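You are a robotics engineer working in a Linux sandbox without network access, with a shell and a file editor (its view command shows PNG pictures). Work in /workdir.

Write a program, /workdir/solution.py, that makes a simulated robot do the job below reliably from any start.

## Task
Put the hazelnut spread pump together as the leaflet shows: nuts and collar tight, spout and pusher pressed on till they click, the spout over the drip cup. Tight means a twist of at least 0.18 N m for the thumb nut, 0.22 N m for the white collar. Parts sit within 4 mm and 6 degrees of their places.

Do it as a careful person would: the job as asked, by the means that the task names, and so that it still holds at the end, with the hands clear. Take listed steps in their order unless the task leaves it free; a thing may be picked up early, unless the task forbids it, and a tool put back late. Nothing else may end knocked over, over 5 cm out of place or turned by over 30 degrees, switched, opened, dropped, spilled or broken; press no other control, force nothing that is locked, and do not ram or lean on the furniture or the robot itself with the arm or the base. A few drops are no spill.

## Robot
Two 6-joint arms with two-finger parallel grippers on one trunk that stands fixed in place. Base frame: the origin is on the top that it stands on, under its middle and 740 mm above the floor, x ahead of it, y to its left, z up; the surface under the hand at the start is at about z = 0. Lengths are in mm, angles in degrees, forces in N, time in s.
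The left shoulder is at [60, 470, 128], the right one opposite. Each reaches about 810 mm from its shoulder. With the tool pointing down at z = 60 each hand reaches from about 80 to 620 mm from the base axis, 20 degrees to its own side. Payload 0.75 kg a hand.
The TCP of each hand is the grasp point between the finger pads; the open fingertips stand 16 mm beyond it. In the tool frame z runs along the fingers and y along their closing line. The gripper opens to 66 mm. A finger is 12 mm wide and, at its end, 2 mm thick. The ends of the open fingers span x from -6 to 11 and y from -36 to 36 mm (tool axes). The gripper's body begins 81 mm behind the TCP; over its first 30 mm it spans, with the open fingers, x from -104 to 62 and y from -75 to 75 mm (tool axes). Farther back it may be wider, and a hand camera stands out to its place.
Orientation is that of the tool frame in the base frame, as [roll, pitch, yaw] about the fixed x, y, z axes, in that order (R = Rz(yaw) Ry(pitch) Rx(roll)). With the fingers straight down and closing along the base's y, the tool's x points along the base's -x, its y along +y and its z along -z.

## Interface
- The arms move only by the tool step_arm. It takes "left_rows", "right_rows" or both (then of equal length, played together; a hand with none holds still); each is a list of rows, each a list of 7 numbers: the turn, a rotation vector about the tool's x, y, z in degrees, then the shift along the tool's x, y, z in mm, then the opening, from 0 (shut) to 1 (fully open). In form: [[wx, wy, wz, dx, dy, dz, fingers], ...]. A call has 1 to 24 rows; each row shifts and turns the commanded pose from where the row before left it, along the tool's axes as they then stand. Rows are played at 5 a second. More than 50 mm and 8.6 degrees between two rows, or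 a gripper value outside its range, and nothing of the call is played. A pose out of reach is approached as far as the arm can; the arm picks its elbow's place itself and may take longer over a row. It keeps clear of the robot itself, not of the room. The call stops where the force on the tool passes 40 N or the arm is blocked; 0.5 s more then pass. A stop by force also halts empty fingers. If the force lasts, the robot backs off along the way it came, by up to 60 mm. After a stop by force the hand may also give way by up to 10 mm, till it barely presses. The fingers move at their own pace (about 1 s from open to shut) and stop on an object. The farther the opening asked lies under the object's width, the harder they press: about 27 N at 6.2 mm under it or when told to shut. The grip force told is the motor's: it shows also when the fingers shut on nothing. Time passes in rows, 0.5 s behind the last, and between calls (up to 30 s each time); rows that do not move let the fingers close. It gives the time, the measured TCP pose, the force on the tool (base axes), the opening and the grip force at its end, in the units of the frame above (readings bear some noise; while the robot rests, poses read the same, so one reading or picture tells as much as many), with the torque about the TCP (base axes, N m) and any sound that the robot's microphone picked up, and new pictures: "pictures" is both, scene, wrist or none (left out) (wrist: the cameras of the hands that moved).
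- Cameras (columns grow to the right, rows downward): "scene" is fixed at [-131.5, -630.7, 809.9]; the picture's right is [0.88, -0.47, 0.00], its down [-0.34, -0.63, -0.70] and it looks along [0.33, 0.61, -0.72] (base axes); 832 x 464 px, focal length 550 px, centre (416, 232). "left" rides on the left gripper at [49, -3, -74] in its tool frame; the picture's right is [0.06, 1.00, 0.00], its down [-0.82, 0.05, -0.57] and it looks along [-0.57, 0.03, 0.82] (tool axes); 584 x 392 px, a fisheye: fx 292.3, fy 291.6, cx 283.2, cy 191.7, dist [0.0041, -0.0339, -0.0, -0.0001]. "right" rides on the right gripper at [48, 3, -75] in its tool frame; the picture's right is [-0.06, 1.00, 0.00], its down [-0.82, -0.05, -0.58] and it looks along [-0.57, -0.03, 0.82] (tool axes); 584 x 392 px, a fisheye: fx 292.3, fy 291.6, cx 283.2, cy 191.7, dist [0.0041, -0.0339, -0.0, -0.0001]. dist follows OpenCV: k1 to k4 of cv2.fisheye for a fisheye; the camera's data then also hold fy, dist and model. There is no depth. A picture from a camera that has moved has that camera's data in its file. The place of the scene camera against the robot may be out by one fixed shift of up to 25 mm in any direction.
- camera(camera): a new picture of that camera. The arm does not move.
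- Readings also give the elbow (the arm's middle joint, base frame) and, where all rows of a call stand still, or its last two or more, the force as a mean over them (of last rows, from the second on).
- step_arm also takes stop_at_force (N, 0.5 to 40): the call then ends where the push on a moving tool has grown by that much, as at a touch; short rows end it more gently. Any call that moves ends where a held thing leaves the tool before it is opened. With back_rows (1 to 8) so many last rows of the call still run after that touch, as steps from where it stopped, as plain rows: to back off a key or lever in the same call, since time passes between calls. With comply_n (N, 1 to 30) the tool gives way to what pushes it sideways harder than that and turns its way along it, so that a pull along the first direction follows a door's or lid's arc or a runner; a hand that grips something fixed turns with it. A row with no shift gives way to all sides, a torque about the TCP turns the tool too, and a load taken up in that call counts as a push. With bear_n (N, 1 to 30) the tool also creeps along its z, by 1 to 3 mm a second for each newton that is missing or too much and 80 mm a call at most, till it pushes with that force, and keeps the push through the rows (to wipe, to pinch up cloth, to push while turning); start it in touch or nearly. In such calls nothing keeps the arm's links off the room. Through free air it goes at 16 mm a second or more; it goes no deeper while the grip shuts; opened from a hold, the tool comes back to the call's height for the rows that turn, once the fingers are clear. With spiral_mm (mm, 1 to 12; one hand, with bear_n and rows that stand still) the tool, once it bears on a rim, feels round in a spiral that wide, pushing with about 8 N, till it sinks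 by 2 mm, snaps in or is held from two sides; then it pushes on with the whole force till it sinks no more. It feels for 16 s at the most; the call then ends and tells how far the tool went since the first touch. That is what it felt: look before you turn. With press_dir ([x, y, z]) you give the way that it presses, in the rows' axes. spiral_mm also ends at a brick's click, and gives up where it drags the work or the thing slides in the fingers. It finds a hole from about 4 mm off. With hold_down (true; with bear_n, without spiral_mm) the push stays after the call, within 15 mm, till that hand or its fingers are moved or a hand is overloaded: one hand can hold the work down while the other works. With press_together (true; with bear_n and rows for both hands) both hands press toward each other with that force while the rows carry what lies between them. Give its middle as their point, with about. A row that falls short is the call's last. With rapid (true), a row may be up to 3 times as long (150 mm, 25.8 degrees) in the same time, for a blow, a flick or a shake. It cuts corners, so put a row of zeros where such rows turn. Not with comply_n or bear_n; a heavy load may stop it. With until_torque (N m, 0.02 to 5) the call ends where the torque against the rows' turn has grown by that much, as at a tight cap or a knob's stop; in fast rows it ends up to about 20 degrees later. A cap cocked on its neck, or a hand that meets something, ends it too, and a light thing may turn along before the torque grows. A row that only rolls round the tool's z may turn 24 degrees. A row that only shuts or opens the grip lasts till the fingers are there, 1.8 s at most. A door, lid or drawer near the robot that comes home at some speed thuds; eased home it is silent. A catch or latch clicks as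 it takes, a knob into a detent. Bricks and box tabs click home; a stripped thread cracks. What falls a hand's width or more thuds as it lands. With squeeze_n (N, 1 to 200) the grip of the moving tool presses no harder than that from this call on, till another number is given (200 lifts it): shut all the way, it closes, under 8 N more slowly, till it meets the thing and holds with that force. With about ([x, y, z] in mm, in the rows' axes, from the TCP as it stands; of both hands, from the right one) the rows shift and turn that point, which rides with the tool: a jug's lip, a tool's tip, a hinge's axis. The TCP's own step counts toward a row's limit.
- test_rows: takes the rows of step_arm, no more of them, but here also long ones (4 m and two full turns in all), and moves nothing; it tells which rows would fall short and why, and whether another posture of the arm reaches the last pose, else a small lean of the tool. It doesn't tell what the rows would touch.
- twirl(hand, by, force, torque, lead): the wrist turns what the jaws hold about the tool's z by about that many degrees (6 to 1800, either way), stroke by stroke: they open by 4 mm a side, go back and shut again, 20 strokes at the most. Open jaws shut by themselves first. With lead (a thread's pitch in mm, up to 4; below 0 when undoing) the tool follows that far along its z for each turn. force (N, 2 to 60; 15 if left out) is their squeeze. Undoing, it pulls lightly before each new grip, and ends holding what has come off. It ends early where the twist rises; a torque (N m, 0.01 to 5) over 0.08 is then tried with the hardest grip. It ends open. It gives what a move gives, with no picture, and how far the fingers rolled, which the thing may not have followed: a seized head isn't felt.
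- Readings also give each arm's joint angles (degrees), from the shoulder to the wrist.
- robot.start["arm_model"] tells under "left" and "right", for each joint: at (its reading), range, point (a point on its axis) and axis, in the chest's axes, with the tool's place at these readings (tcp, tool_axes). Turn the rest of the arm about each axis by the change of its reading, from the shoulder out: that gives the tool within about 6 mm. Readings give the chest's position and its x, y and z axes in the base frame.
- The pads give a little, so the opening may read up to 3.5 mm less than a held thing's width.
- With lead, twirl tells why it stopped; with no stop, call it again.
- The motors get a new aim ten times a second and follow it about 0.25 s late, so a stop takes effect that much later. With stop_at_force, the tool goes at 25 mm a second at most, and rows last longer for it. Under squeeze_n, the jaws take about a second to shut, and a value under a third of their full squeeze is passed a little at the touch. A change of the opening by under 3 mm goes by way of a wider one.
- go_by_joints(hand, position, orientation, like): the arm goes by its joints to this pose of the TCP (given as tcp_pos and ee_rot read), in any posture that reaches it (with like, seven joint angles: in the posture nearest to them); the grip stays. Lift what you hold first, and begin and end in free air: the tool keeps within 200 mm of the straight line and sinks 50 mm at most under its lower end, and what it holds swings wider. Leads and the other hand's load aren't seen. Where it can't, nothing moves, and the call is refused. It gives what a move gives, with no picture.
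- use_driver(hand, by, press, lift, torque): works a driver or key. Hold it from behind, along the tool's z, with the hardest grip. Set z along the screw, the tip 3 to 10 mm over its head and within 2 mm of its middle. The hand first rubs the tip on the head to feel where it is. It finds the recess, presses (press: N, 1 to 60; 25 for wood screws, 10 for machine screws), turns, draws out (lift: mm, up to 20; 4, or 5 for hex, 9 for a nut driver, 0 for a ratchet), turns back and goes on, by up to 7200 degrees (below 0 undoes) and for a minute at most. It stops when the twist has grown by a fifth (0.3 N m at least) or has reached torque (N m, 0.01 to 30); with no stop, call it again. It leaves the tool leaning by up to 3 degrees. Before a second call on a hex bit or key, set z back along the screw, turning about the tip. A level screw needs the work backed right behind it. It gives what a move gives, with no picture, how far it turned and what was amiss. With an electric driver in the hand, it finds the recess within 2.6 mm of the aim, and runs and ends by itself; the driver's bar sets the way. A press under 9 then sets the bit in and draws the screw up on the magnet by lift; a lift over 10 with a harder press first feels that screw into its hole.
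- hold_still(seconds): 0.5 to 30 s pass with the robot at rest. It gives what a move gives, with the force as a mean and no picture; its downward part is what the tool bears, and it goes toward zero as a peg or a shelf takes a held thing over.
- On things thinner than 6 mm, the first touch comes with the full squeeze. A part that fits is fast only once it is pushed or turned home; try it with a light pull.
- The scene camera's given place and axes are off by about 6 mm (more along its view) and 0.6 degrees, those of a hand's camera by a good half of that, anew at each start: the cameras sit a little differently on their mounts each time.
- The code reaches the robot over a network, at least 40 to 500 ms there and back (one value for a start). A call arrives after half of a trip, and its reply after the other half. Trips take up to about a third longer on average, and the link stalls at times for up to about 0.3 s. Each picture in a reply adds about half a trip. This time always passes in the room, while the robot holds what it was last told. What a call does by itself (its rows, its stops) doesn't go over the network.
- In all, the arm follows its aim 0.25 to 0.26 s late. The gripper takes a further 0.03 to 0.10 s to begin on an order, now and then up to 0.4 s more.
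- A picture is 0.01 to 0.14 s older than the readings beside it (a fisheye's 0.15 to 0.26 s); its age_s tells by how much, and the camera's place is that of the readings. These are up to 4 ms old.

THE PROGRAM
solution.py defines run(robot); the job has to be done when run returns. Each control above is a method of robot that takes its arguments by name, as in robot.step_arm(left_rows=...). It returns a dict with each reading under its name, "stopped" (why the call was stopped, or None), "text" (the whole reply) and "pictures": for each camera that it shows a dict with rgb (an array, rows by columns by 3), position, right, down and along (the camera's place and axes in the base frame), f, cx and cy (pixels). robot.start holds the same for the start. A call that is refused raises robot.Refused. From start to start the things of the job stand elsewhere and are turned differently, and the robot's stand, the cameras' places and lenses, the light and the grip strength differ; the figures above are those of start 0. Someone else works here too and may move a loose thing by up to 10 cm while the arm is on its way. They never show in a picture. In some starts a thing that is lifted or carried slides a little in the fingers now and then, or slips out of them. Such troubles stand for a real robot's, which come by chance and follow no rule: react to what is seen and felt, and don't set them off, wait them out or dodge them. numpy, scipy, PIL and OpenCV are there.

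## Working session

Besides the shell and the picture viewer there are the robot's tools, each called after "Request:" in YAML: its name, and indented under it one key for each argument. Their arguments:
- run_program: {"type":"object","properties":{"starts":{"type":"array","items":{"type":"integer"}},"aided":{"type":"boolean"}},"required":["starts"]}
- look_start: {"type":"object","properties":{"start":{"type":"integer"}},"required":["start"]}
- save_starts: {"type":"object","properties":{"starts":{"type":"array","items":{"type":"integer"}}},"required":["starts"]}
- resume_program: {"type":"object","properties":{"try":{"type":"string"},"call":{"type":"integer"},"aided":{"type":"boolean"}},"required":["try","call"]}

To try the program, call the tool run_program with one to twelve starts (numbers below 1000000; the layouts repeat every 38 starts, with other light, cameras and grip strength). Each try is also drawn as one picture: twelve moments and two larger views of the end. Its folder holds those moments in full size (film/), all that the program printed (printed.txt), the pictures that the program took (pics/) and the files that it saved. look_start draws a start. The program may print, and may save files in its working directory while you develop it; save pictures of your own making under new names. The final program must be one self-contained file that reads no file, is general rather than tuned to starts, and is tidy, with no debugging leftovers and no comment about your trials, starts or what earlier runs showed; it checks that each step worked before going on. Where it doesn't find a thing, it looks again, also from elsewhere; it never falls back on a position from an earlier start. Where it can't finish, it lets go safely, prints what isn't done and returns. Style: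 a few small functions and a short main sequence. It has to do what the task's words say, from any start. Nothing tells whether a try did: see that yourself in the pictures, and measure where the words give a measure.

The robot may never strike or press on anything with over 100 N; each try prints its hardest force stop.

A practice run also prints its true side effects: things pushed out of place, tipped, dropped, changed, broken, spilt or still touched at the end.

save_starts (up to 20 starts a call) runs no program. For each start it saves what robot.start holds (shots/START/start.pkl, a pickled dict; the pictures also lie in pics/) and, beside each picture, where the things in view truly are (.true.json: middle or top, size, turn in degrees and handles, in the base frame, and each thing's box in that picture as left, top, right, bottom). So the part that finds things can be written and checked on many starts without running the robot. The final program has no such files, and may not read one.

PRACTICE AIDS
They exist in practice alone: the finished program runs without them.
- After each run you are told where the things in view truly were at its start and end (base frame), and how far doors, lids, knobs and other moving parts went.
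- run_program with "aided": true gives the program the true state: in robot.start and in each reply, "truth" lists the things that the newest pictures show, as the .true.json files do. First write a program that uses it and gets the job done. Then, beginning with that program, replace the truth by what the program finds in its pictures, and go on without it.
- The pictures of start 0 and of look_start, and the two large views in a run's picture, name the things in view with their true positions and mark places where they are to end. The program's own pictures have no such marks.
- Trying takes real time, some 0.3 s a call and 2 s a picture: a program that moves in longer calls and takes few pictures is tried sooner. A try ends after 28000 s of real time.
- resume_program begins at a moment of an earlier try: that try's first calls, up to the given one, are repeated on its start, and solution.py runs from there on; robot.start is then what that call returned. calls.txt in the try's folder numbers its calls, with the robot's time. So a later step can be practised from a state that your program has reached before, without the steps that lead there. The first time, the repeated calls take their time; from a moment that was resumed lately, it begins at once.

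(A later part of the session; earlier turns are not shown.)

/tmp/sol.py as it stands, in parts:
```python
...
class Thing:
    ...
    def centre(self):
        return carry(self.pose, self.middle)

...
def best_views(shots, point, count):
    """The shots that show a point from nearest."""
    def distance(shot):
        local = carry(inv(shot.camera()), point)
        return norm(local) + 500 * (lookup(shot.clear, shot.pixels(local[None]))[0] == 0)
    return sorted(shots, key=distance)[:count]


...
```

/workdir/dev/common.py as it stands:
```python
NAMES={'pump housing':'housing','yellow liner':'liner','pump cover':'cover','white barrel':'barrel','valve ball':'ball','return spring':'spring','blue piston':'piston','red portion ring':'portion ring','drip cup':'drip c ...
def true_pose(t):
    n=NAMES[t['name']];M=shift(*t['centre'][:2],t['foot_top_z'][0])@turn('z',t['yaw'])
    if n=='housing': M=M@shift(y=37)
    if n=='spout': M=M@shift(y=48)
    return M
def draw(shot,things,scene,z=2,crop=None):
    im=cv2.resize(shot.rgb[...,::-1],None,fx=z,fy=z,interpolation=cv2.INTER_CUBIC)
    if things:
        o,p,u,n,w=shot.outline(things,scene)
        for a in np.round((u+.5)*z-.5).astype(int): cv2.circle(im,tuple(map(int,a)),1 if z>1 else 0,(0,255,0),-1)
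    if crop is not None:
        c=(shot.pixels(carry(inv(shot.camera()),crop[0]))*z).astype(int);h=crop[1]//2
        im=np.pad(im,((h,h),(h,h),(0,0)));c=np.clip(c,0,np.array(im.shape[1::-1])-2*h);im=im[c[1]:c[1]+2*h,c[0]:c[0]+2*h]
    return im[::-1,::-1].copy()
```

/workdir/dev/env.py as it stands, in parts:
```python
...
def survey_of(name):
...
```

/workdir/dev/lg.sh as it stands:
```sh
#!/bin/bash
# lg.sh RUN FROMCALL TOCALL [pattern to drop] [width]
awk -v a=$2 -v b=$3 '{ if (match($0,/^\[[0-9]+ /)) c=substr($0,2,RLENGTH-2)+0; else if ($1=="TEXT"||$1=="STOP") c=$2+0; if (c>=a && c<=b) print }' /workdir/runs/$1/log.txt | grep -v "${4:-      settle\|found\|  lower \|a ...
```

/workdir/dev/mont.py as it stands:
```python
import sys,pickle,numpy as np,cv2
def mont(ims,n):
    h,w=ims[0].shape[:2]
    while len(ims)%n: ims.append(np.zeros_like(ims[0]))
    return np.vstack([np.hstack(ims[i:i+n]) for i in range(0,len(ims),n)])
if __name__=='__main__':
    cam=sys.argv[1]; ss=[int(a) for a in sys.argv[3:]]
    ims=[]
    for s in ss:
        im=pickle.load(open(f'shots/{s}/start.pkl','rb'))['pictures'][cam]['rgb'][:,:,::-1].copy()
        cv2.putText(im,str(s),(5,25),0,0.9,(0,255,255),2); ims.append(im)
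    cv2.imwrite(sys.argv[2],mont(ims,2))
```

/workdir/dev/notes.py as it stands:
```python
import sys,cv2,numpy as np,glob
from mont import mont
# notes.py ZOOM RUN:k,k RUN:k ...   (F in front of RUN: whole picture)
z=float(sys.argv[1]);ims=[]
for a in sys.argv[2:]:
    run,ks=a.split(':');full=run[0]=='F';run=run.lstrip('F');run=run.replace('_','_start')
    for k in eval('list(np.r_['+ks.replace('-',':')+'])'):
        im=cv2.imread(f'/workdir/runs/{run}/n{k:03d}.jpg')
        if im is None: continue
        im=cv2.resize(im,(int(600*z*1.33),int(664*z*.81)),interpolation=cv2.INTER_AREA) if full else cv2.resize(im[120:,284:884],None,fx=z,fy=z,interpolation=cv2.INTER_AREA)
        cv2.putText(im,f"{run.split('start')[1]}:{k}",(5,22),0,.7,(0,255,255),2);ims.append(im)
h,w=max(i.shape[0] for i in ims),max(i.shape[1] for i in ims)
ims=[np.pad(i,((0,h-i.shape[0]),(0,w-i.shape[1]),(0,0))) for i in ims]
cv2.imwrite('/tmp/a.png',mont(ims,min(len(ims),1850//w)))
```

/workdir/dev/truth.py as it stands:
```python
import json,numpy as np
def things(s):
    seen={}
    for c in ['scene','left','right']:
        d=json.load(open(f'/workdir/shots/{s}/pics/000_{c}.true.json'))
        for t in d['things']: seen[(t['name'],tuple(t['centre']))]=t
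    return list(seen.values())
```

Request:
run_program:
  starts: [85,80,95,77,86,103,110,79,82,112,101,105]
  aided: true

```text
start 85: the program ran to its end; ended at 1404 s after 879 calls; force stops 0; side effects: none; picture: runs/031_start85/film.png
truly, at the start (base frame, mm): pump housing middle [255.0, 30.0, 64.0], turned -91.0 degrees; yellow liner middle [340.0, 190.0, 47.0], turned 0.0 degrees; pump cover middle [105.0, 237.0, 12.0], turned 161.0 degrees; white barrel middle [496.0, -345.0, 61.0], turned 161.0 degrees; valve ball middle [345.0, -323.0, 35.0], turned -90.0 degrees; return spring middle [105.0, -38.0, 35.0], turned 127.0 degrees; blue piston middle [421.0, -98.0, 46.0], turned 82.0 degrees; red portion ring middle [113.0, -365.0, 8.0], turned -60.0 degrees; drip cup middle [318.0, 314.0, 9.0], turned -51.0 degrees; thumb nut middle [220.0, 367.0, 8.0], turned -3.0 degrees; thumb nut middle [294.0, 462.0, 8.0], turned 163.0 degrees; white collar middle [207.0, -175.0, 14.0], turned 160.0 degrees; steel spout middle [49.0, -264.0, 18.0], turned -85.0 degrees; brown pusher middle [224.0, -300.0, 11.0], turned -138.0 degrees; draining block middle [345.0, -230.0, 14.0], turned -90.0 degrees; pump leaflet middle [533.0, 332.0, 133.0], turned -92.0 degrees
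truly, at the end (base frame, mm): pump housing middle [255.0, 30.0, 64.0], turned -91.0 degrees; yellow liner middle [292.0, 28.0, 60.0], turned -14.0 degrees; pump cover middle [293.0, 29.0, 119.0], turned -91.0 degrees; red portion ring middle [292.0, 30.0, 157.0], turned -59.0 degrees; drip cup middle [191.0, 29.0, 16.0], turned -91.0 degrees; thumb nut middle [294.0, 102.0, 121.0], turned -16.0 degrees; thumb nut middle [291.0, -42.0, 121.0], turned 99.0 degrees; white collar middle [293.0, 29.0, 135.0], turned 159.0 degrees; steel spout middle [244.0, 30.0, 195.0], turned -91.0 degrees; brown pusher middle [292.0, 30.0, 213.0], turned -179.0 degrees; draining block middle [345.0, -230.0, 14.0], turned -90.0 degrees; pump leaflet middle [533.0, 332.0, 133.0], turned -92.0 degrees
drip 85 | line 61 | cove 58 | thum 205 | thum 182 | barr 91 | ball 45 | spri 68 | pist 61 | coll 146 | port 157 | spou 86 | push 62 | sim 1404 real 3051 cpu 273 rss 317

start 80: the program ran to its end; ended at 1414 s after 811 calls; force stops 0; side effects: none; picture: runs/031_start80/film.png
truly, at the start (base frame, mm): pump housing middle [353.0, -25.0, 64.0], turned -90.0 degrees; yellow liner middle [409.0, 229.0, 47.0], turned -99.0 degrees; pump cover middle [192.0, 295.0, 12.0], turned -63.0 degrees; white barrel middle [513.0, -119.0, 61.0], turned -71.0 degrees; valve ball middle [418.0, -353.0, 35.0], turned -83.0 degrees; return spring middle [218.0, -419.0, 35.0], turned 115.0 degrees; blue piston middle [577.0, -151.0, 46.0], turned 44.0 degrees; red portion ring middle [292.0, -225.0, 8.0], turned -142.0 degrees; drip cup middle [445.0, 352.0, 9.0], turned 38.0 degrees; thumb nut middle [460.0, 103.0, 8.0], turned 153.0 degrees; thumb nut middle [330.0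, 430.0, 8.0], turned -91.0 degrees; white collar middle [527.0, 18.0, 14.0], turned -119.0 degrees; steel spout middle [133.0, -58.0, 18.0], turned 60.0 degrees; brown pusher middle [218.0, -298.0, 11.0], turned 144.0 degrees; draining block middle [406.0, -261.0, 14.0], turned -83.0 degrees
truly, at the end (base frame, mm): pump housing middle [353.0, -25.0, 64.0], turned -90.0 degrees; yellow liner middle [388.0, -25.0, 60.0], turned -142.0 degrees; pump cover middle [390.0, -26.0, 119.0], turned 89.0 degrees; white barrel middle [389.0, -26.0, 84.0], turned -62.0 degrees; blue piston middle [389.0, -25.0, 145.0], turned 64.0 degrees; red portion ring middle [292.0, -225.0, 8.0], turned -142.0 degrees; drip cup middle [288.0, -24.0, 16.0], turned -90.0 degrees; thumb nut middle [389.0, -97.0, 121.0], turned 133.0 degrees; thumb nut middle [390.0, 47.0, 121.0], turned -157.0 degrees; white collar middle [527.0, 18.0, 14.0], turned -119.0 degrees; steel spout middle [133.0, -58.0, 18.0], turned 60.0 degrees; brown pusher middle [218.0, -298.0, 11.0], turned 144.0 degrees; draining block middle [406.0, -261.0, 14.0], turned -83.0 degrees
Trouble: the collar is not where it was
Trouble: the collar is not where it was
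Trouble: the collar is not where it was
drip 98 | line 79 | cove 93 | thum 259 | thum 201 | barr 75 | ball 52 | spri 65 | pist 67 | coll FAIL 314 | sim 1414 real 3024 cpu 325 rss 317

start 95: the program ran to its end; ended at 1523 s after 823 calls; force stops 0; side effects: none; picture: runs/031_start95/film.png
truly, at the start (base frame, mm): pump housing middle [235.0, 34.0, 64.0], turned 173.0 degrees; yellow liner middle [414.0, 152.0, 47.0], turned -82.0 degrees; pump cover middle [20.0, 254.0, 12.0], turned -103.0 degrees; white barrel middle [503.0, -197.0, 61.0], turned 159.0 degrees; valve ball middle [345.0, -423.0, 35.0], turned -90.0 degrees; return spring middle [245.0, -206.0, 11.0], turned 172.0 degrees; blue piston middle [220.0, -311.0, 46.0], turned 13.0 degrees; red portion ring middle [381.0, -106.0, 8.0], turned 56.0 degrees; drip cup middle [230.0, 384.0, 9.0], turned -41.0 degrees; thumb nut middle [124.0, 187.0, 8.0], turned -121.0 degrees; thumb nut middle [231.0, 259.0, 8.0], turned 94.0 degrees; white collar middle [249.0, -477.0, 14.0], turned 45.0 degrees; steel spout middle [235.0, -155.0, 18.0], turned 72.0 degrees; brown pusher middle [451.0, -311.0, 11.0], turned 75.0 degrees; draining block middle [345.0, -330.0, 14.0], turned -90.0 degrees; pump leaflet middle [581.0, 218.0, 133.0], turned -90.0 degrees
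truly, at the end (base frame, mm): pump housing middle [235.0, 34.0, 64.0], turned 174.0 degrees; yellow liner middle [231.0, -2.0, 60.0], turned -89.0 degrees; pump cover middle [230.0, -3.0, 119.0], turned -7.0 degrees; white barrel middle [230.0, -3.0, 84.0], turned -165.0 degrees; return spring middle [245.0, -206.0, 11.0], turned 172.0 degrees; red portion ring middle [381.0, -106.0, 8.0], turned 56.0 degrees; drip cup middle [241.0, 99.0, 16.0], turned -6.0 degrees; thumb nut middle [302.0, -11.0, 121.0], turned -131.0 degrees; thumb nut middle [159.0, 6.0, 121.0], turned 42.0 degrees; white collar middle [249.0, -477.0, 14.0], turned 45.0 degrees; steel spout middle [235.0, -155.0, 18.0], turned 72.0 degrees; brown pusher middle [451.0, -311.0, 11.0], turned 75.0 degrees; draining block middle [345.0, -330.0, 14.0], turned -90.0 degrees
Trouble: the spring is not where it was
Trouble: the spring is not where it was
Trouble: the spring is not where it was
Trouble: the piston is not in its place
Trouble: no hand can take the piston to its place
Trouble: no hand can take the piston to its place
drip 93 | line 70 | cove 69 | thum 186 | thum 185 | barr 80 | ball 55 | spri FAIL 348 | pist FAIL 288 | sim 1523 real 3200 cpu 424 rss 317

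start 77: the program ran to its end; ended at 1666 s after 1038 calls; force stops 0; side effects: none; picture: runs/031_start77/film.png
truly, at the start (base frame, mm): pump housing middle [354.0, 126.0, 64.0], turned 77.0 degrees; yellow liner middle [256.0, 331.0, 47.0], turned -93.0 degrees; pump cover middle [21.0, 195.0, 12.0], turned -161.0 degrees; white barrel middle [451.0, -199.0, 61.0], turned 163.0 degrees; valve ball middle [345.0, -273.0, 35.0], turned -90.0 degrees; return spring middle [180.0, 63.0, 35.0], turned -126.0 degrees; blue piston middle [492.0, -303.0, 46.0], turned 116.0 degrees; red portion ring middle [367.0, -392.0, 8.0], turned 145.0 degrees; drip cup middle [376.0, 455.0, 9.0], turned 160.0 degrees; thumb nut middle [432.0, 324.0, 8.0], turned -121.0 degrees; thumb nut middle [209.0, 443.0, 8.0], turned 176.0 degrees; white collar middle [199.0, -363.0, 14.0], turned 30.0 degrees; steel spout middle [198.0, -152.0, 18.0], turned -118.0 degrees; brown pusher middle [238.0, -234.0, 11.0], turned -14.0 degrees; draining block middle [345.0, -180.0, 14.0], turned -90.0 degrees; pump leaflet middle [589.0, 365.0, 133.0], turned -90.0 degrees
truly, at the end (base frame, mm): pump housing middle [354.0, 127.0, 64.0], turned 77.0 degrees; yellow liner middle [318.0, 136.0, 60.0], turned -113.0 degrees; pump cover middle [317.0, 135.0, 119.0], turned -103.0 degrees; red portion ring middle [318.0, 135.0, 157.0], turned -107.0 degrees; drip cup middle [418.0, 113.0, 16.0], turned 77.0 degrees; thumb nut middle [334.0, 205.0, 121.0], turned -156.0 degrees; thumb nut middle [302.0, 64.0, 121.0], turned 80.0 degrees; white collar middle [317.0, 135.0, 135.0], turned -82.0 degrees; steel spout middle [366.0, 125.0, 195.0], turned 78.0 degrees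; brown pusher middle [319.0, 135.0, 213.0], turned 63.0 degrees; draining block middle [345.0, -180.0, 14.0], turned -90.0 degrees; pump leaflet middle [589.0, 365.0, 133.0], turned -90.0 degrees
Trouble: the pusher is not where it was
drip 95 | line 65 | cove 58 | thum 176 | thum 194 | barr 128 | ball 60 | spri 70 | pist 71 | coll 157 | port 118 | spou 136 | push 242 | sim 1666 real 3345 cpu 263 rss 317

start 86: the program ran to its end; ended at 2208 s after 1516 calls; force stops 0; side effects: none; picture: runs/031_start86/film.png
truly, at the start (base frame, mm): pump housing middle [463.0, 84.0, 64.0], turned -87.0 degrees; yellow liner middle [494.0, 271.0, 47.0], turned 83.0 degrees; pump cover middle [146.0, 184.0, 12.0], turned -20.0 degrees; white barrel middle [300.0, 78.0, 61.0], turned -23.0 degrees; valve ball middle [449.0, -290.0, 35.0], turned -90.0 degrees; return spring middle [324.0, -5.0, 35.0], turned 130.0 degrees; blue piston middle [331.0, -70.0, 46.0], turned 71.0 degrees; red portion ring middle [180.0, -294.0, 8.0], turned -104.0 degrees; drip cup middle [332.0, 521.0, 9.0], turned -163.0 degrees; thumb nut middle [186.0, 390.0, 8.0], turned -107.0 degrees; thumb nut middle [457.0, 376.0, 8.0], turned -131.0 degrees; white collar middle [127.0, -106.0, 14.0], turned -121.0 degrees; steel spout middle [627.0, -188.0, 18.0], turned 21.0 degrees; brown pusher middle [224.0, -99.0, 11.0], turned 139.0 degrees; draining block middle [449.0, -197.0, 14.0], turned -90.0 degrees; pump leaflet middle [685.0, 331.0, 133.0], turned -91.0 degrees
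truly, at the end (base frame, mm): pump housing middle [461.0, 84.0, 64.0], turned -89.0 degrees; yellow liner middle [499.0, 84.0, 60.0], turned 49.0 degrees; pump cover middle [498.0, 85.0, 119.0], turned 92.0 degrees; red portion ring middle [497.0, 85.0, 157.0], turned -55.0 degrees; drip cup middle [395.0, 85.0, 16.0], turned -89.0 degrees; thumb nut middle [497.0, 157.0, 121.0], turned 72.0 degrees; thumb nut middle [499.0, 13.0, 121.0], turned 117.0 degrees; white collar middle [498.0, 85.0, 135.0], turned -97.0 degrees; steel spout middle [448.0, 82.0, 194.0], turned -87.0 degrees; brown pusher middle [496.0, 85.0, 213.0], turned 169.0 degrees
Trouble: the hand meets something
Trouble: the thumb nut does not get tight
drip 97 | line 67 | cove 60 | thum 970 | thum 198 | barr 66 | ball 57 | spri 66 | pist 59 | coll 174 | port 115 | spou 131 | push 54 | sim 2208 real 4368 cpu 281 rss 317

start 103: the program ran to its end; ended at 1399 s after 884 calls; force stops 0; side effects: none; picture: runs/031_start103/film.png
truly, at the start (base frame, mm): pump housing middle [309.0, 100.0, 64.0], turned -90.0 degrees; yellow liner middle [474.0, 445.0, 47.0], turned 40.0 degrees; pump cover middle [320.0, 330.0, 12.0], turned -82.0 degrees; white barrel middle [212.0, -314.0, 61.0], turned 148.0 degrees; valve ball middle [445.0, -273.0, 35.0], turned -90.0 degrees; return spring middle [166.0, 23.0, 35.0], turned -60.0 degrees; blue piston middle [339.0, -131.0, 46.0], turned 71.0 degrees; red portion ring middle [621.0, -24.0, 8.0], turned -169.0 degrees; drip cup middle [458.0, 307.0, 9.0], turned 56.0 degrees; thumb nut middle [125.0, 358.0, 8.0], turned 161.0 degrees; thumb nut middle [365.0, 530.0, 8.0], turned -139.0 degrees; white collar middle [512.0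, -10.0, 14.0], turned -91.0 degrees; steel spout middle [245.0, -166.0, 18.0], turned 168.0 degrees; brown pusher middle [568.0, -219.0, 11.0], turned 104.0 degrees; draining block middle [445.0, -180.0, 14.0], turned -90.0 degrees
truly, at the end (base frame, mm): pump housing middle [309.0, 100.0, 64.0], turned -90.0 degrees; pump cover middle [347.0, 99.0, 119.0], turned -90.0 degrees; red portion ring middle [346.0, 99.0, 157.0], turned -150.0 degrees; drip cup middle [244.0, 100.0, 16.0], turned -91.0 degrees; thumb nut middle [346.0, 172.0, 121.0], turned -5.0 degrees; thumb nut middle [346.0, 28.0, 121.0], turned 127.0 degrees; white collar middle [347.0, 99.0, 135.0], turned -105.0 degrees; steel spout middle [297.0, 99.0, 195.0], turned -89.0 degrees; brown pusher middle [345.0, 99.0, 213.0], turned 125.0 degrees
drip 91 | line 59 | cove 55 | thum 181 | thum 270 | barr 91 | ball 49 | spri 65 | pist 63 | coll 129 | port 72 | spou 106 | push 73 | sim 1398 real 3081 cpu 247 rss 317

start 110: the program ran to its end; ended at 1520 s after 896 calls; force stops 0; side effects: none; picture: runs/031_start110/film.png
truly, at the start (base frame, mm): pump housing middle [353.0, -25.0, 64.0], turned -90.0 degrees; yellow liner middle [264.0, 267.0, 47.0], turned -179.0 degrees; pump cover middle [434.0, 220.0, 12.0], turned -132.0 degrees; white barrel middle [578.0, -456.0, 61.0], turned -172.0 degrees; valve ball middle [527.0, -318.0, 35.0], turned -118.0 degrees; return spring middle [280.0, -236.0, 35.0], turned 137.0 degrees; blue piston middle [410.0, -186.0, 46.0], turned -79.0 degrees; red portion ring middle [498.0, -71.0, 8.0], turned 154.0 degrees; drip cup middle [410.0, 375.0, 9.0], turned 97.0 degrees; thumb nut middle [288.0, 404.0, 8.0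], turned 155.0 degrees; thumb nut middle [140.0, 369.0, 8.0], turned -175.0 degrees; white collar middle [361.0, -479.0, 14.0], turned -19.0 degrees; steel spout middle [333.0, -243.0, 18.0], turned -3.0 degrees; brown pusher middle [190.0, -331.0, 11.0], turned -116.0 degrees; draining block middle [571.0, -236.0, 14.0], turned -118.0 degrees
truly, at the end (base frame, mm): pump housing middle [353.0, -25.0, 64.0], turned -90.0 degrees; yellow liner middle [391.0, -26.0, 60.0], turned 142.0 degrees; pump cover middle [390.0, -26.0, 119.0], turned -91.0 degrees; return spring middle [389.0, -26.0, 64.0], turned 143.0 degrees; red portion ring middle [390.0, -25.0, 157.0], turned 95.0 degrees; drip cup middle [288.0, -24.0, 16.0], turned 90.0 degrees; thumb nut middle [390.0, -97.0, 121.0], turned -29.0 degrees; thumb nut middle [146.0, 392.0, 13.0], turned 169.0 degrees; white collar middle [390.0, -26.0, 135.0], turned 30.0 degrees; steel spout middle [341.0, -24.0, 195.0], turned -92.0 degrees; brown pusher middle [389.0, -25.0, 213.0], turned 124.0 degrees
Trouble: stopped in row 7 (left hand): the held thing left the tool; the commanded pose is now the measured one
Trouble: no hand can take the thumb nut to its place
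Trouble: no hand can take the thumb nut to its place
drip 91 | line 99 | cove 60 | thum 244 | thum FAIL 236 | barr 86 | ball 54 | spri 67 | pist 61 | coll 139 | port 77 | spou 105 | push 68 | sim 1520 real 3217 cpu 300 rss 317

start 79: the program ran to its end; ended at 1320 s after 860 calls; force stops 0; side effects: none; picture: runs/031_start79/film.png
truly, at the start (base frame, mm): pump housing middle [164.0, -59.0, 64.0], turned 179.0 degrees; yellow liner middle [352.0, 112.0, 47.0], turned -148.0 degrees; pump cover middle [104.0, 160.0, 12.0], turned -127.0 degrees; white barrel middle [324.0, -50.0, 61.0], turned -50.0 degrees; valve ball middle [345.0, -423.0, 35.0], turned -90.0 degrees; return spring middle [485.0, -359.0, 35.0], turned -136.0 degrees; blue piston middle [390.0, 4.0, 46.0], turned 91.0 degrees; red portion ring middle [189.0, -512.0, 8.0], turned -62.0 degrees; drip cup middle [191.0, 340.0, 9.0], turned 135.0 degrees; thumb nut middle [235.0, 241.0, 8.0], turned 81.0 degrees; thumb nut middle [300.0, 249.0, 8.0], turned -73.0 degrees; white collar middle [257.0, -237.0, 14.0], turned 129.0 degrees; steel spout middle [132.0, -254.0, 18.0], turned -91.0 degrees; brown pusher middle [176.0, -366.0, 11.0], turned 127.0 degrees; draining block middle [345.0, -330.0, 14.0], turned -90.0 degrees; pump leaflet middle [589.0, 215.0, 133.0], turned -90.0 degrees
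truly, at the end (base frame, mm): pump housing middle [164.0, -59.0, 64.0], turned 179.0 degrees; yellow liner middle [163.0, -96.0, 60.0], turned -134.0 degrees; pump cover middle [164.0, -97.0, 119.0], turned 179.0 degrees; white barrel middle [163.0, -98.0, 84.0], turned -22.0 degrees; valve ball middle [164.0, -97.0, 37.0], turned -21.0 degrees; blue piston middle [164.0, -96.0, 145.0], turned 106.0 degrees; red portion ring middle [163.0, -96.0, 157.0], turned -103.0 degrees; drip cup middle [163.0, 5.0, 16.0], turned 179.0 degrees; thumb nut middle [91.0, -95.0, 121.0], turned 23.0 degrees; thumb nut middle [235.0, -97.0, 121.0], turned -145.0 degrees; white collar middle [164.0, -97.0, 135.0], turned 114.0 degrees; steel spout middle [165.0, -47.0, 194.0], turned 178.0 degrees; brown pusher middle [164.0, -94.0, 213.0], turned -164.0 degrees; draining block middle [345.0, -330.0, 14.0], turned -90.0 degrees
drip 95 | line 64 | cove 77 | thum 185 | thum 199 | barr 63 | ball 49 | spri 57 | pist 60 | coll 134 | port 119 | spou 70 | push 53 | sim 1320 real 2955 cpu 255 rss 317

start 82: the program ran to its end; ended at 1515 s after 969 calls; force stops 0; side effects: none; picture: runs/031_start82/film.png
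truly, at the start (base frame, mm): pump housing middle [368.0, -40.0, 64.0], turned -83.0 degrees; yellow liner middle [450.0, 154.0, 47.0], turned -109.0 degrees; pump cover middle [141.0, 195.0, 12.0], turned 81.0 degrees; white barrel middle [589.0, 13.0, 61.0], turned -105.0 degrees; valve ball middle [497.0, -387.0, 35.0], turned -96.0 degrees; return spring middle [309.0, -410.0, 35.0], turned -103.0 degrees; blue piston middle [119.0, -95.0, 46.0], turned -120.0 degrees; red portion ring middle [150.0, -370.0, 8.0], turned -48.0 degrees; drip cup middle [292.0, 344.0, 9.0], turned -78.0 degrees; thumb nut middle [164.0, 326.0, 8.0], turned 126.0 degrees; thumb nut middle [425.0, 334.0, 8.0], turned -23.0 degrees; white collar middle [382.0, -284.0, 14.0], turned 89.0 degrees; steel spout middle [604.0, -88.0, 18.0], turned 147.0 degrees; brown pusher middle [186.0, -65.0, 11.0], turned 96.0 degrees; draining block middle [506.0, -294.0, 14.0], turned -96.0 degrees
truly, at the end (base frame, mm): pump housing middle [368.0, -40.0, 64.0], turned -84.0 degrees; yellow liner middle [404.0, -37.0, 60.0], turned -106.0 degrees; pump cover middle [406.0, -36.0, 119.0], turned 96.0 degrees; white barrel middle [406.0, -36.0, 84.0], turned -118.0 degrees; valve ball middle [406.0, -36.0, 37.0], turned -53.0 degrees; return spring middle [406.0, -36.0, 64.0], turned -65.0 degrees; red portion ring middle [406.0, -35.0, 157.0], turned 108.0 degrees; drip cup middle [303.0, -49.0, 16.0], turned -85.0 degrees; thumb nut middle [397.0, 36.0, 121.0], turned -115.0 degrees; thumb nut middle [413.0, -107.0, 121.0], turned 20.0 degrees; white collar middle [406.0, -36.0, 135.0], turned 92.0 degrees; steel spout middle [357.0, -41.0, 195.0], turned -84.0 degrees; brown pusher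 middle [405.0, -36.0, 213.0], turned 82.0 degrees; draining block middle [505.0, -294.0, 14.0], turned -96.0 degrees
Trouble: the liner is not where it was
drip 96 | line 194 | cove 66 | thum 196 | thum 222 | barr 71 | ball 53 | spri 73 | pist 63 | coll 138 | port 76 | spou 119 | push 51 | sim 1515 real 3227 cpu 270 rss 316

start 112: the program ran to its end; ended at 1539 s after 842 calls; force stops 0; side effects: none; picture: runs/031_start112/film.png
truly, at the start (base frame, mm): pump housing middle [223.0, 39.0, 64.0], turned 165.0 degrees; yellow liner middle [417.0, 177.0, 47.0], turned -165.0 degrees; pump cover middle [270.0, 312.0, 12.0], turned 81.0 degrees; white barrel middle [413.0, 33.0, 61.0], turned -67.0 degrees; valve ball middle [395.0, -279.0, 35.0], turned -94.0 degrees; return spring middle [502.0, -26.0, 35.0], turned -73.0 degrees; blue piston middle [492.0, -224.0, 46.0], turned -59.0 degrees; red portion ring middle [271.0, -223.0, 8.0], turned 5.0 degrees; drip cup middle [346.0, 456.0, 9.0], turned -169.0 degrees; thumb nut middle [103.0, 202.0, 8.0], turned 168.0 degrees; thumb nut middle [159.0, 373.0, 8.0], turned 66.0 degrees; white collar middle [202.0, -196.0, 14.0], turned 28.0 degrees; steel spout middle [553.0, -128.0, 18.0], turned 19.0 degrees; brown pusher middle [282.0, -134.0, 11.0], turned 114.0 degrees; draining block middle [402.0, -186.0, 14.0], turned -94.0 degrees; pump leaflet middle [631.0, 335.0, 133.0], turned -91.0 degrees
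truly, at the end (base frame, mm): pump housing middle [222.0, 39.0, 64.0], turned 165.0 degrees; yellow liner middle [213.0, 2.0, 60.0], turned 177.0 degrees; pump cover middle [212.0, 2.0, 119.0], turned -15.0 degrees; red portion ring middle [213.0, 4.0, 157.0], turned 31.0 degrees; drip cup middle [240.0, 100.0, 16.0], turned 165.0 degrees; thumb nut middle [143.0, 22.0, 121.0], turned 145.0 degrees; thumb nut middle [282.0, -16.0, 121.0], turned 172.0 degrees; white collar middle [212.0, 2.0, 135.0], turned 18.0 degrees; steel spout middle [226.0, 51.0, 194.0], turned 164.0 degrees; brown pusher middle [213.0, 5.0, 213.0], turned 119.0 degrees; draining block middle [401.0, -187.0, 14.0], turned -94.0 degrees
drip 102 | line 75 | cove 79 | thum 208 | thum 221 | barr 90 | ball 64 | spri 88 | pist 80 | coll 159 | port 82 | spou 106 | push 70 | sim 1539 real 3113 cpu 232 rss 317

start 101: the program ran to its end; ended at 1689 s after 1088 calls; force stops 0; side effects: none; picture: runs/031_start101/film.png
truly, at the start (base frame, mm): pump housing middle [403.0, -58.0, 64.0], turned -2.0 degrees; yellow liner middle [436.0, 300.0, 47.0], turned 153.0 degrees; pump cover middle [249.0, 160.0, 12.0], turned -94.0 degrees; white barrel middle [379.0, 143.0, 61.0], turned -177.0 degrees; valve ball middle [399.0, -467.0, 35.0], turned -69.0 degrees; return spring middle [209.0, -402.0, 35.0], turned 153.0 degrees; blue piston middle [355.0, -223.0, 46.0], turned -74.0 degrees; red portion ring middle [271.0, -162.0, 8.0], turned 89.0 degrees; drip cup middle [77.0, 105.0, 9.0], turned 30.0 degrees; thumb nut middle [161.0, 314.0, 8.0], turned -17.0 degrees; thumb nut middle [327.0, 403.0, 8.0], turned 94.0 degrees; white collar middle [516.0, -316.0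, 14.0], turned -133.0 degrees; steel spout middle [179.0, -186.0, 18.0], turned -77.0 degrees; brown pusher middle [43.0, -248.0, 11.0], turned 97.0 degrees; draining block middle [366.0, -380.0, 14.0], turned -69.0 degrees; pump leaflet middle [626.0, 139.0, 133.0], turned -90.0 degrees
truly, at the end (base frame, mm): pump housing middle [403.0, -58.0, 64.0], turned -2.0 degrees; yellow liner middle [404.0, -22.0, 60.0], turned 152.0 degrees; pump cover middle [405.0, -22.0, 119.0], turned 178.0 degrees; blue piston middle [405.0, -23.0, 145.0], turned -67.0 degrees; red portion ring middle [405.0, -23.0, 157.0], turned 97.0 degrees; drip cup middle [400.0, -125.0, 16.0], turned -3.0 degrees; thumb nut middle [333.0, -19.0, 121.0], turned 94.0 degrees; thumb nut middle [476.0, -24.0, 121.0], turned -48.0 degrees; white collar middle [405.0, -22.0, 135.0], turned 155.0 degrees; steel spout middle [399.0, -72.0, 195.0], turned -7.0 degrees; brown pusher middle [405.0, -24.0, 213.0], turned 60.0 degrees; draining block middle [366.0, -380.0, 14.0], turned -70.0 degrees
Trouble: the pusher is not where it was
drip 99 | line 68 | cove 71 | thum 324 | thum 197 | barr 174 | ball 56 | spri 64 | pist 63 | coll 156 | port 59 | spou 70 | push 191 | sim 1689 real 3459 cpu 240 rss 317

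start 105: the program ran to its end; ended at 2126 s after 1161 calls; force stops 0; side effects: none; picture: runs/031_start105/film.png
truly, at the start (base frame, mm): pump housing middle [445.0, 95.0, 64.0], turned -79.0 degrees; yellow liner middle [419.0, 326.0, 47.0], turned -6.0 degrees; pump cover middle [206.0, 286.0, 12.0], turned -64.0 degrees; white barrel middle [135.0, -213.0, 61.0], turned 134.0 degrees; valve ball middle [443.0, -296.0, 35.0], turned -91.0 degrees; return spring middle [660.0, -94.0, 35.0], turned 66.0 degrees; blue piston middle [574.0, -164.0, 46.0], turned 58.0 degrees; red portion ring middle [267.0, -326.0, 8.0], turned -150.0 degrees; drip cup middle [422.0, 473.0, 9.0], turned 64.0 degrees; thumb nut middle [305.0, 574.0, 8.0], turned 63.0 degrees; thumb nut middle [293.0, 457.0, 8.0], turned 8.0 degrees; white collar middle [305.0, -77.0, 14.0], turned 21.0 degrees; steel spout middle [358.0, -210.0, 18.0], turned -2.0 degrees; brown pusher middle [169.0, 102.0, 11.0], turned -136.0 degrees; draining block middle [444.0, -203.0, 14.0], turned -91.0 degrees; pump leaflet middle [687.0, 377.0, 133.0], turned -90.0 degrees
truly, at the end (base frame, mm): pump housing middle [445.0, 96.0, 64.0], turned -80.0 degrees; yellow liner middle [482.0, 101.0, 60.0], turned -65.0 degrees; pump cover middle [481.0, 102.0, 119.0], turned -80.0 degrees; red portion ring middle [481.0, 102.0, 157.0], turned -78.0 degrees; drip cup middle [382.0, 85.0, 16.0], turned -80.0 degrees; thumb nut middle [495.0, 31.0, 121.0], turned -34.0 degrees; thumb nut middle [469.0, 173.0, 121.0], turned -44.0 degrees; white collar middle [481.0, 102.0, 135.0], turned 41.0 degrees; steel spout middle [433.0, 93.0, 195.0], turned -79.0 degrees; brown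 pusher middle [480.0, 101.0, 213.0], turned -106.0 degrees
drip 104 | line 88 | cove 83 | thum 471 | thum 238 | barr 82 | ball 84 | spri 144 | pist 143 | coll 175 | port 150 | spou 149 | push 96 | sim 2126 real 3902 cpu 235 rss 317
```

```bash
cd /workdir/dev; OMP_NUM_THREADS=1 python3 t_final.py 031; P="settle\|allow a\|stops so\|  lower \|stroke \|   ask"; grep -n "collar" ../runs/031_start80/log.txt | grep "found\|==\|TROUB" | cut -c1-220; a=$(grep "== collar\|== ferry collar" ../runs/031_start80/log.txt | head -1 | sed 's/^\[\([0-9]*\).*/\1/'); ./lg.sh 031_start80 $a 2000 "$P" | head -40
```

```text
01 moved [-0. -0. -0.] 13 spout [-3.5 -3.1  0. ] t1 y-5 | pusher [ 0.8 -3.   0. ] t1 y0
03 moved [0. 0. 0.] 13 ball [  0.  -1. 115.] t1 y0
05 moved [-1. -0.  0.] 13 
10 moved [0. 0. 0.] 12 ball [ 1. -3.  0.] t21 y0 | spout [-1. -1.  0.] t0 y-2
12 moved [0. 1. 0.] 13 
77 moved [-0.  1.  0.] 13 
79 moved [0. 0. 0.] 13 
80 moved [0. 0. 0.] 9 ball [  1.   3. 115.] t1 y0
82 moved [-1.  1. -0.] 13 
85 moved [0. 0. 0.] 13 ball [ -2.6  -1.  115. ] t1 y0
86 moved [-2.  1. -2.] 13 spout [ 1.8 -2.  -1. ] t2 y2
95 moved [ 1. -1. -0.] 8 ball [-4.   0.8  0. ] t80 y0 | piston [  4.1   0.6 -55. ] t4 y0
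7:[59 93] found collar 0.4 [528.2  18.5   0. ] 1.0 | mine-true [1.2 0.5 0. ] t0.0/0
499:[646 1081] == ferry collar right [100. 125.   0.] lean 60.0
509:[657 1120] TROUBLE the collar is not where it was
510:[717 1210] found collar 0.31 [527.   16.4  -0. ] 1.0 | mine-true [ 0.  -1.6 -0. ] t0.0/0
512:[717 1210] == ferry collar right [ 175. -175.    0.] lean 60.0
522:[729 1258] TROUBLE the collar is not where it was
523:[789 1350] found collar 0.2 [527.2  16.7  -0. ] 1.0 | mine-true [ 0.3 -1.3 -0. ] t0.0/0
525:[789 1350] == ferry collar right [ 175. -175.    0.] lean 60.0
534:[799 1396] TROUBLE the collar is not where it was
[646 1081] <93> pump 0.71 [0.2 -0.1 -0. 0.5 0.4 0.4] line:0.00 cove:0.74 barr:0.66 drip:0.00 thum:0.59 thum:0.00 pist:0.72 
saved step8.pkl at call 646
[646 1081] ferry? 11.74 9.24
[646 1081] == ferry collar right [100. 125. 0.] lean 60.0
[650 1111] <94> on table 0.77 [0.1 2.7 0.2] | mine-true [0.4 1. 0.2] t0.0/0
[655 1118] <95> on table 0.22 [-0.1 -0.1 0.] | mine-true [0.4 0.9 0.2] t0.0/0
[657 1120] <96> on table 0.26 [2.5 4.3 -0.3] | mine-true [2.8 5.2 -0.1] t0.0/0
[657 1120] TROUBLE the collar is not where it was
[717 1210] found collar 0.31 [527. 16.4 -0.] 1.0 | mine-true [0. -1.6 -0.] t0.0/0
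[717 1210] ferry? 13.63 10.22
[717 1210] == ferry collar right [175. -175. 0.] lean 60.0
[721 1247] <97> on table 0.79 [0.5 2.9 0.1] | mine-true [0.6 1.2 0.1] t0.0/0
[725 1253] <98> on table 0.34 [0.8 -3.3 1.6] | mine-true [1.4 -2. 1.7] t0.0/0
[727 1256] <99> on table 0.28 [1.4 6.8 -1.7] | mine-true [2.8 4.8 -0.] t0.0/0
[729 1258] <100> on table 0.23 [0.2 0.3 -0.1] | mine-true [3. 5.1 -0.1] t0.0/0
[729 1258] TROUBLE the collar is not where it was
[789 1350] found collar 0.2 [527.2 16.7 -0.] 1.0 | mine-true [0.3 -1.3 -0.] t0.0/0
[789 1350] ferry? 15.66 11.3
[789 1350] == ferry collar right [175. -175. 0.] lean 60.0
[793 1387] <101> on table 0.79 [0.1 2.5 0.1] | mine-true [0.4 1.2 0.1] t0.0/0
[797 1393] <102> on table 0.24 [-0. -0.1 0.1] | mine-true [0.4 1.1 0.2] t0.0/0
[799 1396] <103> on table 0.25 [2.4 4. -0.4] | mine-true [2.8 5.1 -0.3] t0.0/0
[799 1396] TROUBLE the collar is not where it was
saved step9.pkl at call 799
```

```bash
cd /workdir/dev; python3 notes.py .75 031_80:94,95,96,98; P="      settle\|allow a\|stops so\|  lower \|stroke \|   ask"; a=$(grep "== spring\|== ferry spring" ../runs/031_start95/log.txt | head -1 | sed 's/^\[\([0-9]*\).*/\1/'); grep "found spring\|found spout" ../runs/031_start95/log.txt | cut -c1-200;  ./lg.sh 031_start95 $a 2000 "$P" 180| head -50
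```

```text
[58 95] found spout 0.43 [ 187.8 -142.2   -0. ] 1.0 | mine-true [-2.6 -1.   0.5] t0.0/0
[58 95] found spring 0.21 [ 251.2 -165.2   11.8] 0.0 | mine-true [-1.9  6.9  0.8] t90.0/90
[547 976] found spring 0.18 [550.8  -2.4  11.8] -0.0 | mine-true [273.1 215.7   0.8] t90.0/90
[620 1125] found spring 0.19 [563.4  -8.8  11.8] -0.0 | mine-true [287.3 212.8   0.8] t90.0/90
[751 1360] found spring 0.15 [ 251.  -165.    11.8] 0.0 | mine-true [-1.3  6.9  0.8] t90.0/90
[811 1480] found spring 0.14 [ 252.4 -165.    11.8] 0.0 | mine-true [-1.6  7.3  0.8] t90.0/90
[474 832] <71> pump 0.65 [-0.1 0.2 -0.2 -0.2 -0.1 -0.2] line:0.00 cove:0.65 barr:0.65 drip:0.46 thum:0.62 thum:0.59 | mine [-0. 0. 38.] t0.1 true [-0.9 0.1 37.] t62 y134 [24.0, 50.
saved step6.pkl at call 474
[474 832] ferry? 19.52 inf
[474 832] == spring 19.52 right (([52.6, 3.6, 128.1, 2.3, 49.2, 156.3]), 317.6) (([45.8, 22.5, 114.2, 109.4, 75.5, -139.8]), 377.9) lean 90.0
[474 832] view 85 45
[481 862] <72> pump 0.58 [0.1 -0.1 -0.3 1.5 -0.6 1.4] line:0.22 cove:0.54 barr:0.65 drip:0.00 thum:0.48 thum:0.42 | mine [-0. 0. 38.] t0.2 true [-0.9 0.1 37.] t62 y134 [24.0, 50.0]
[481 862] <73> pump 0.58 [0.1 -0.1 -0.3 1.5 -0.6 1.4] line:0.32 cove:0.54 barr:0.75 drip:0.00 thum:0.31 thum:0.46 | mine [-0. 0. 38.] t0.2 true [-0.9 0.1 37.] t62 y134 [24.0, 50.0]
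[486 877] <74> on table 0.12 [1.3 1.6 0.] | mine-true [-0.6 8.6 0.8] t90.0/90
[486 877] TROUBLE the spring is not where it was
[547 976] found spring 0.18 [550.8 -2.4 11.8] -0.0 | mine-true [273.1 215.7 0.8] t90.0/90
[547 976] ferry? 25.17 15.26
[547 976] == ferry spring left [300. 175. 0.] lean 60.0
[552 1015] <75> on table 0.65 [-0.2 12.6 0.] | mine-true [273. 228.3 0.8] t90.0/90
[554 1018] <76> on table 0.66 [-0.4 -0.1 0.] | mine-true [272.5 228.2 0.8] t90.0/90
[557 1024] settled 3 0.93 0.67 [-0.3 0.2 0.]
[558 1024] <77> on table 0.02 [-0. 0. 0.] | mine-true [272.5 228.2 0.8] t90.0/90
[560 1026] <78> on table 0.2 [5. 8.3 -0.] | mine-true [277.6 236.5 0.8] t90.0/90
[560 1026] TROUBLE the spring is not where it was
[620 1125] found spring 0.19 [563.4 -8.8 11.8] -0.0 | mine-true [287.3 212.8 0.8] t90.0/90
[620 1125] ferry? 39.29 21.91
[620 1125] == ferry spring left [325. 200. 0.] lean -40.0
[625 1164] <79> on table 0.68 [12.3 -0.1 0.] | mine-true [299.6 212.7 0.8] t90.0/90
[627 1166] <80> on table 0.76 [4.5 -1.7 -0.] | mine-true [304. 211. 0.8] t90.0/90
[629 1168] <81> on table 0.76 [2.3 -1. 0.] | mine-true [306.3 210. 0.8] t90.0/90
[634 1178] settled 5 0.56 1.0 [-0.2 -0.2 -0.3]
[635 1178] <82> on table 0.0 [0.1 -0.1 -0.] | mine-true [306.4 209.9 0.8] t90.0/90
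[637 1180] <83> on table 0.12 [-9.4 -6.1 0.] | mine-true [297.1 203.9 0.8] t90.0/90
[637 1180] TROUBLE the spring is not where it was
saved step7.pkl at call 637
[643 1192] == piston 0.66 right (([45.1, -23.8, 141.5, -0.4, 55.5, 16.9]), 255.1) (([68.7, 22.3, 66.9, 2.9, 83.7, -4.9]), 536.1) lean 8.0
[643 1192] view 25 15
[650 1203] <84> pump 0.63 [-0.1 -0.1 0. -0.9 -0.3 -1.1] line:0.02 cove:0.60 barr:0.64 drip:0.59 thum:0.56 thum:0.00 | mine [-0. 0. 38.] t0.1 true [-0.9 0.1 37.] t62 y134 [24.0, 50.
[650 1203] <85> pump 0.63 [-0.1 -0.1 0. -0.9 -0.3 -1.1] line:0.00 cove:0.56 barr:0.71 drip:0.61 thum:0.48 thum:0.53 | mine [-0. 0. 38.] t0.1 true [-0.9 0.1 37.] t62 y134 [24.0, 50.
[654 1211] <86> on table 0.57 [1. 0.5 -0.1] | mine-true [0.6 -0.8 -0.4] t0.0/0
[657 1217] settled 3 0.19 0.46 [-0.1 -0.4 -0.]
[658 1217] <87> on table 0.56 [0.2 0.1 -0.2] | mine-true [0.8 -0.7 -0.6] t0.0/0
[658 1217] settled 0 0.19 0.62 [-0.1 -0.4 -0.]
[661 1221] <88> load [0.55, 0.55, 0.55] 10.8 kept [-0.2 -0.2 0.1 -0. 0.2 -0.] | mine-true [0.7 -0.9 -1.1] t1.7/2
[665 1229] <89> load [0.59, 0.59, 0.59] 10.8 kept [-0. -0.1 0. 0.1 -0. 0.1] | mine [-0. 2.3 214.2] t0.5 true [0.9 2.3 213.] t0 y-117 [167.0, 259.0]
[665 1229] <90> over 0.59 [0. 0. 0. 0.1 0.2 0.2] | mine [-0.2 2. 214.] t0.5 true [0.9 2.3 213.] t0 y-117 [167.0, 259.0]
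[669 1236] settled 4 0.37 0.62 [0.1 -0.6 0.1]
[680 1250] <91> load [0.54, 0.59, 0.59] 10.8 kept [-0.1 -0. 0.1 0.1 0.1 0.] | mine [0.5 0.1 141.3] t0.4 true [1.1 0.3 141.] t1 y-117 [95.0, 187.0]
[684 1256] <92> pump 0.59 [0.3 -0. 0.2 -0.2 0.6 0.9] line:0.00 cove:0.64 barr:0.64 drip:0.64 thum:0.59 thum:0.60 pist:0.09 | mine [-0. 0. 38.] t0.2 true [-4. 0.8 37.] t80 y110 [25.
[684 1256] view 25 15
[691 1265] <93> pump 0.55 [-0.3 0.1 -0.3 0.1 -1.4 -0.7] line:0.06 cove:0.54 barr:0.64 drip:0.58 thum:0.58 thum:0.00 pist:0.06 | mine [-0. 0. 38.] t0.1 true [-4. 0.8 37.] t80 y110 [
[691 1265] <94> pump 0.55 [-0.3 0.1 -0.3 0.1 -1.4 -0.7] line:0.00 cove:0.51 barr:0.68 drip:0.51 thum:0.18 thum:0.56 pist:0.03 | mine [-0. 0. 38.] t0.1 true [-4. 0.8 37.] t80 y110 [
[691 1265] TROUBLE the piston is not in its place
[751 1360] found piston 0 [0. 0. -1000.] 1.0 | mine-true [-227. 3. -1044.2] t0.0/4
[751 1360] found spring 0.15 [251. -165. 11.8] 0.0 | mine-true [-1.3 6.9 0.8] t90.0/90
[751 1360] ferry? inf inf
```

View /tmp/a.png

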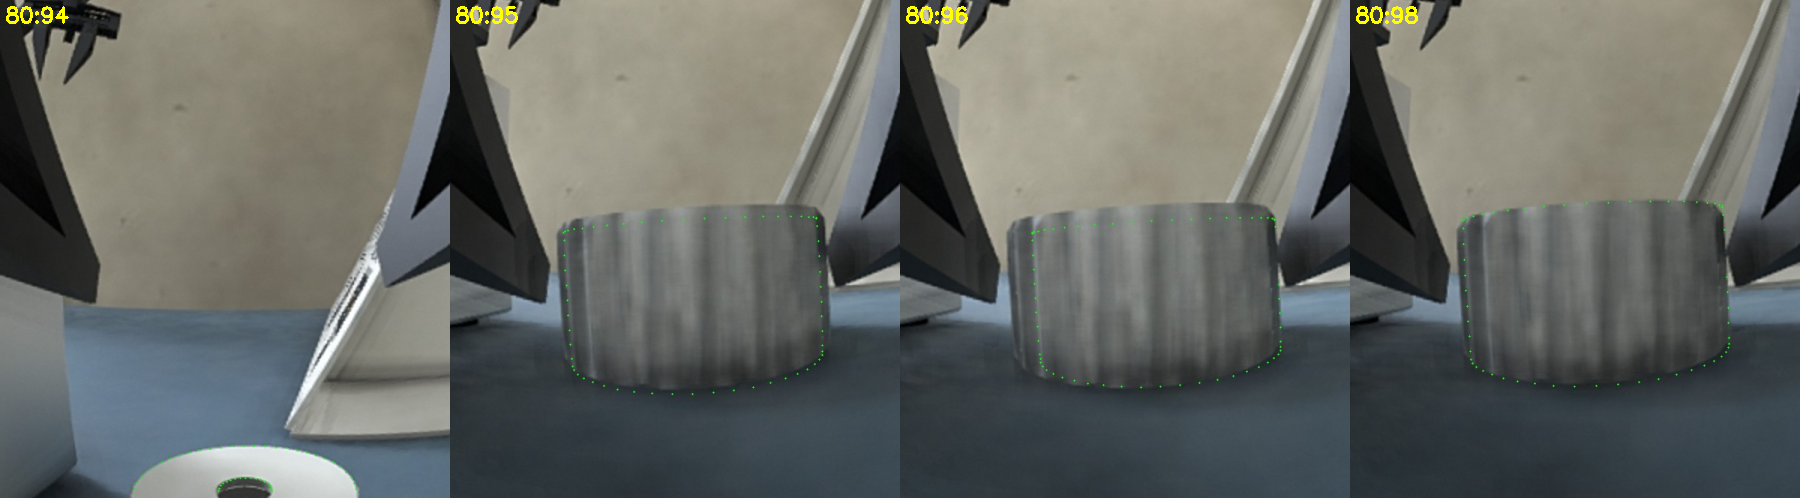

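```bash
cd /workdir/dev; python3 notes.py .8 031_95:74,75,77; cp /tmp/a.png /tmp/a1.png; OMP_NUM_THREADS=1 python3 - <<'E'
from env import *
arms,S,scene,table,T=survey_of('031_95')
sp=[t for t in scene if t.name=='spring'][0];so=[t for t in scene if t.name=='spout'][0]
I=[draw(s,[sp],scene,4,(sp.centre(),450)) for s in best_views(S,sp.centre(),4)]
a=cv2.imread('/tmp/a1.png');b=np.hstack(I);w=max(a.shape[1],b.shape[1]);cv2.imwrite('/tmp/a.png',np.vstack([np.pad(x,((0,0),(0,w-x.shape[1]),(0,0))) for x in (a,b)]))
E
```

```text
(no output)
```

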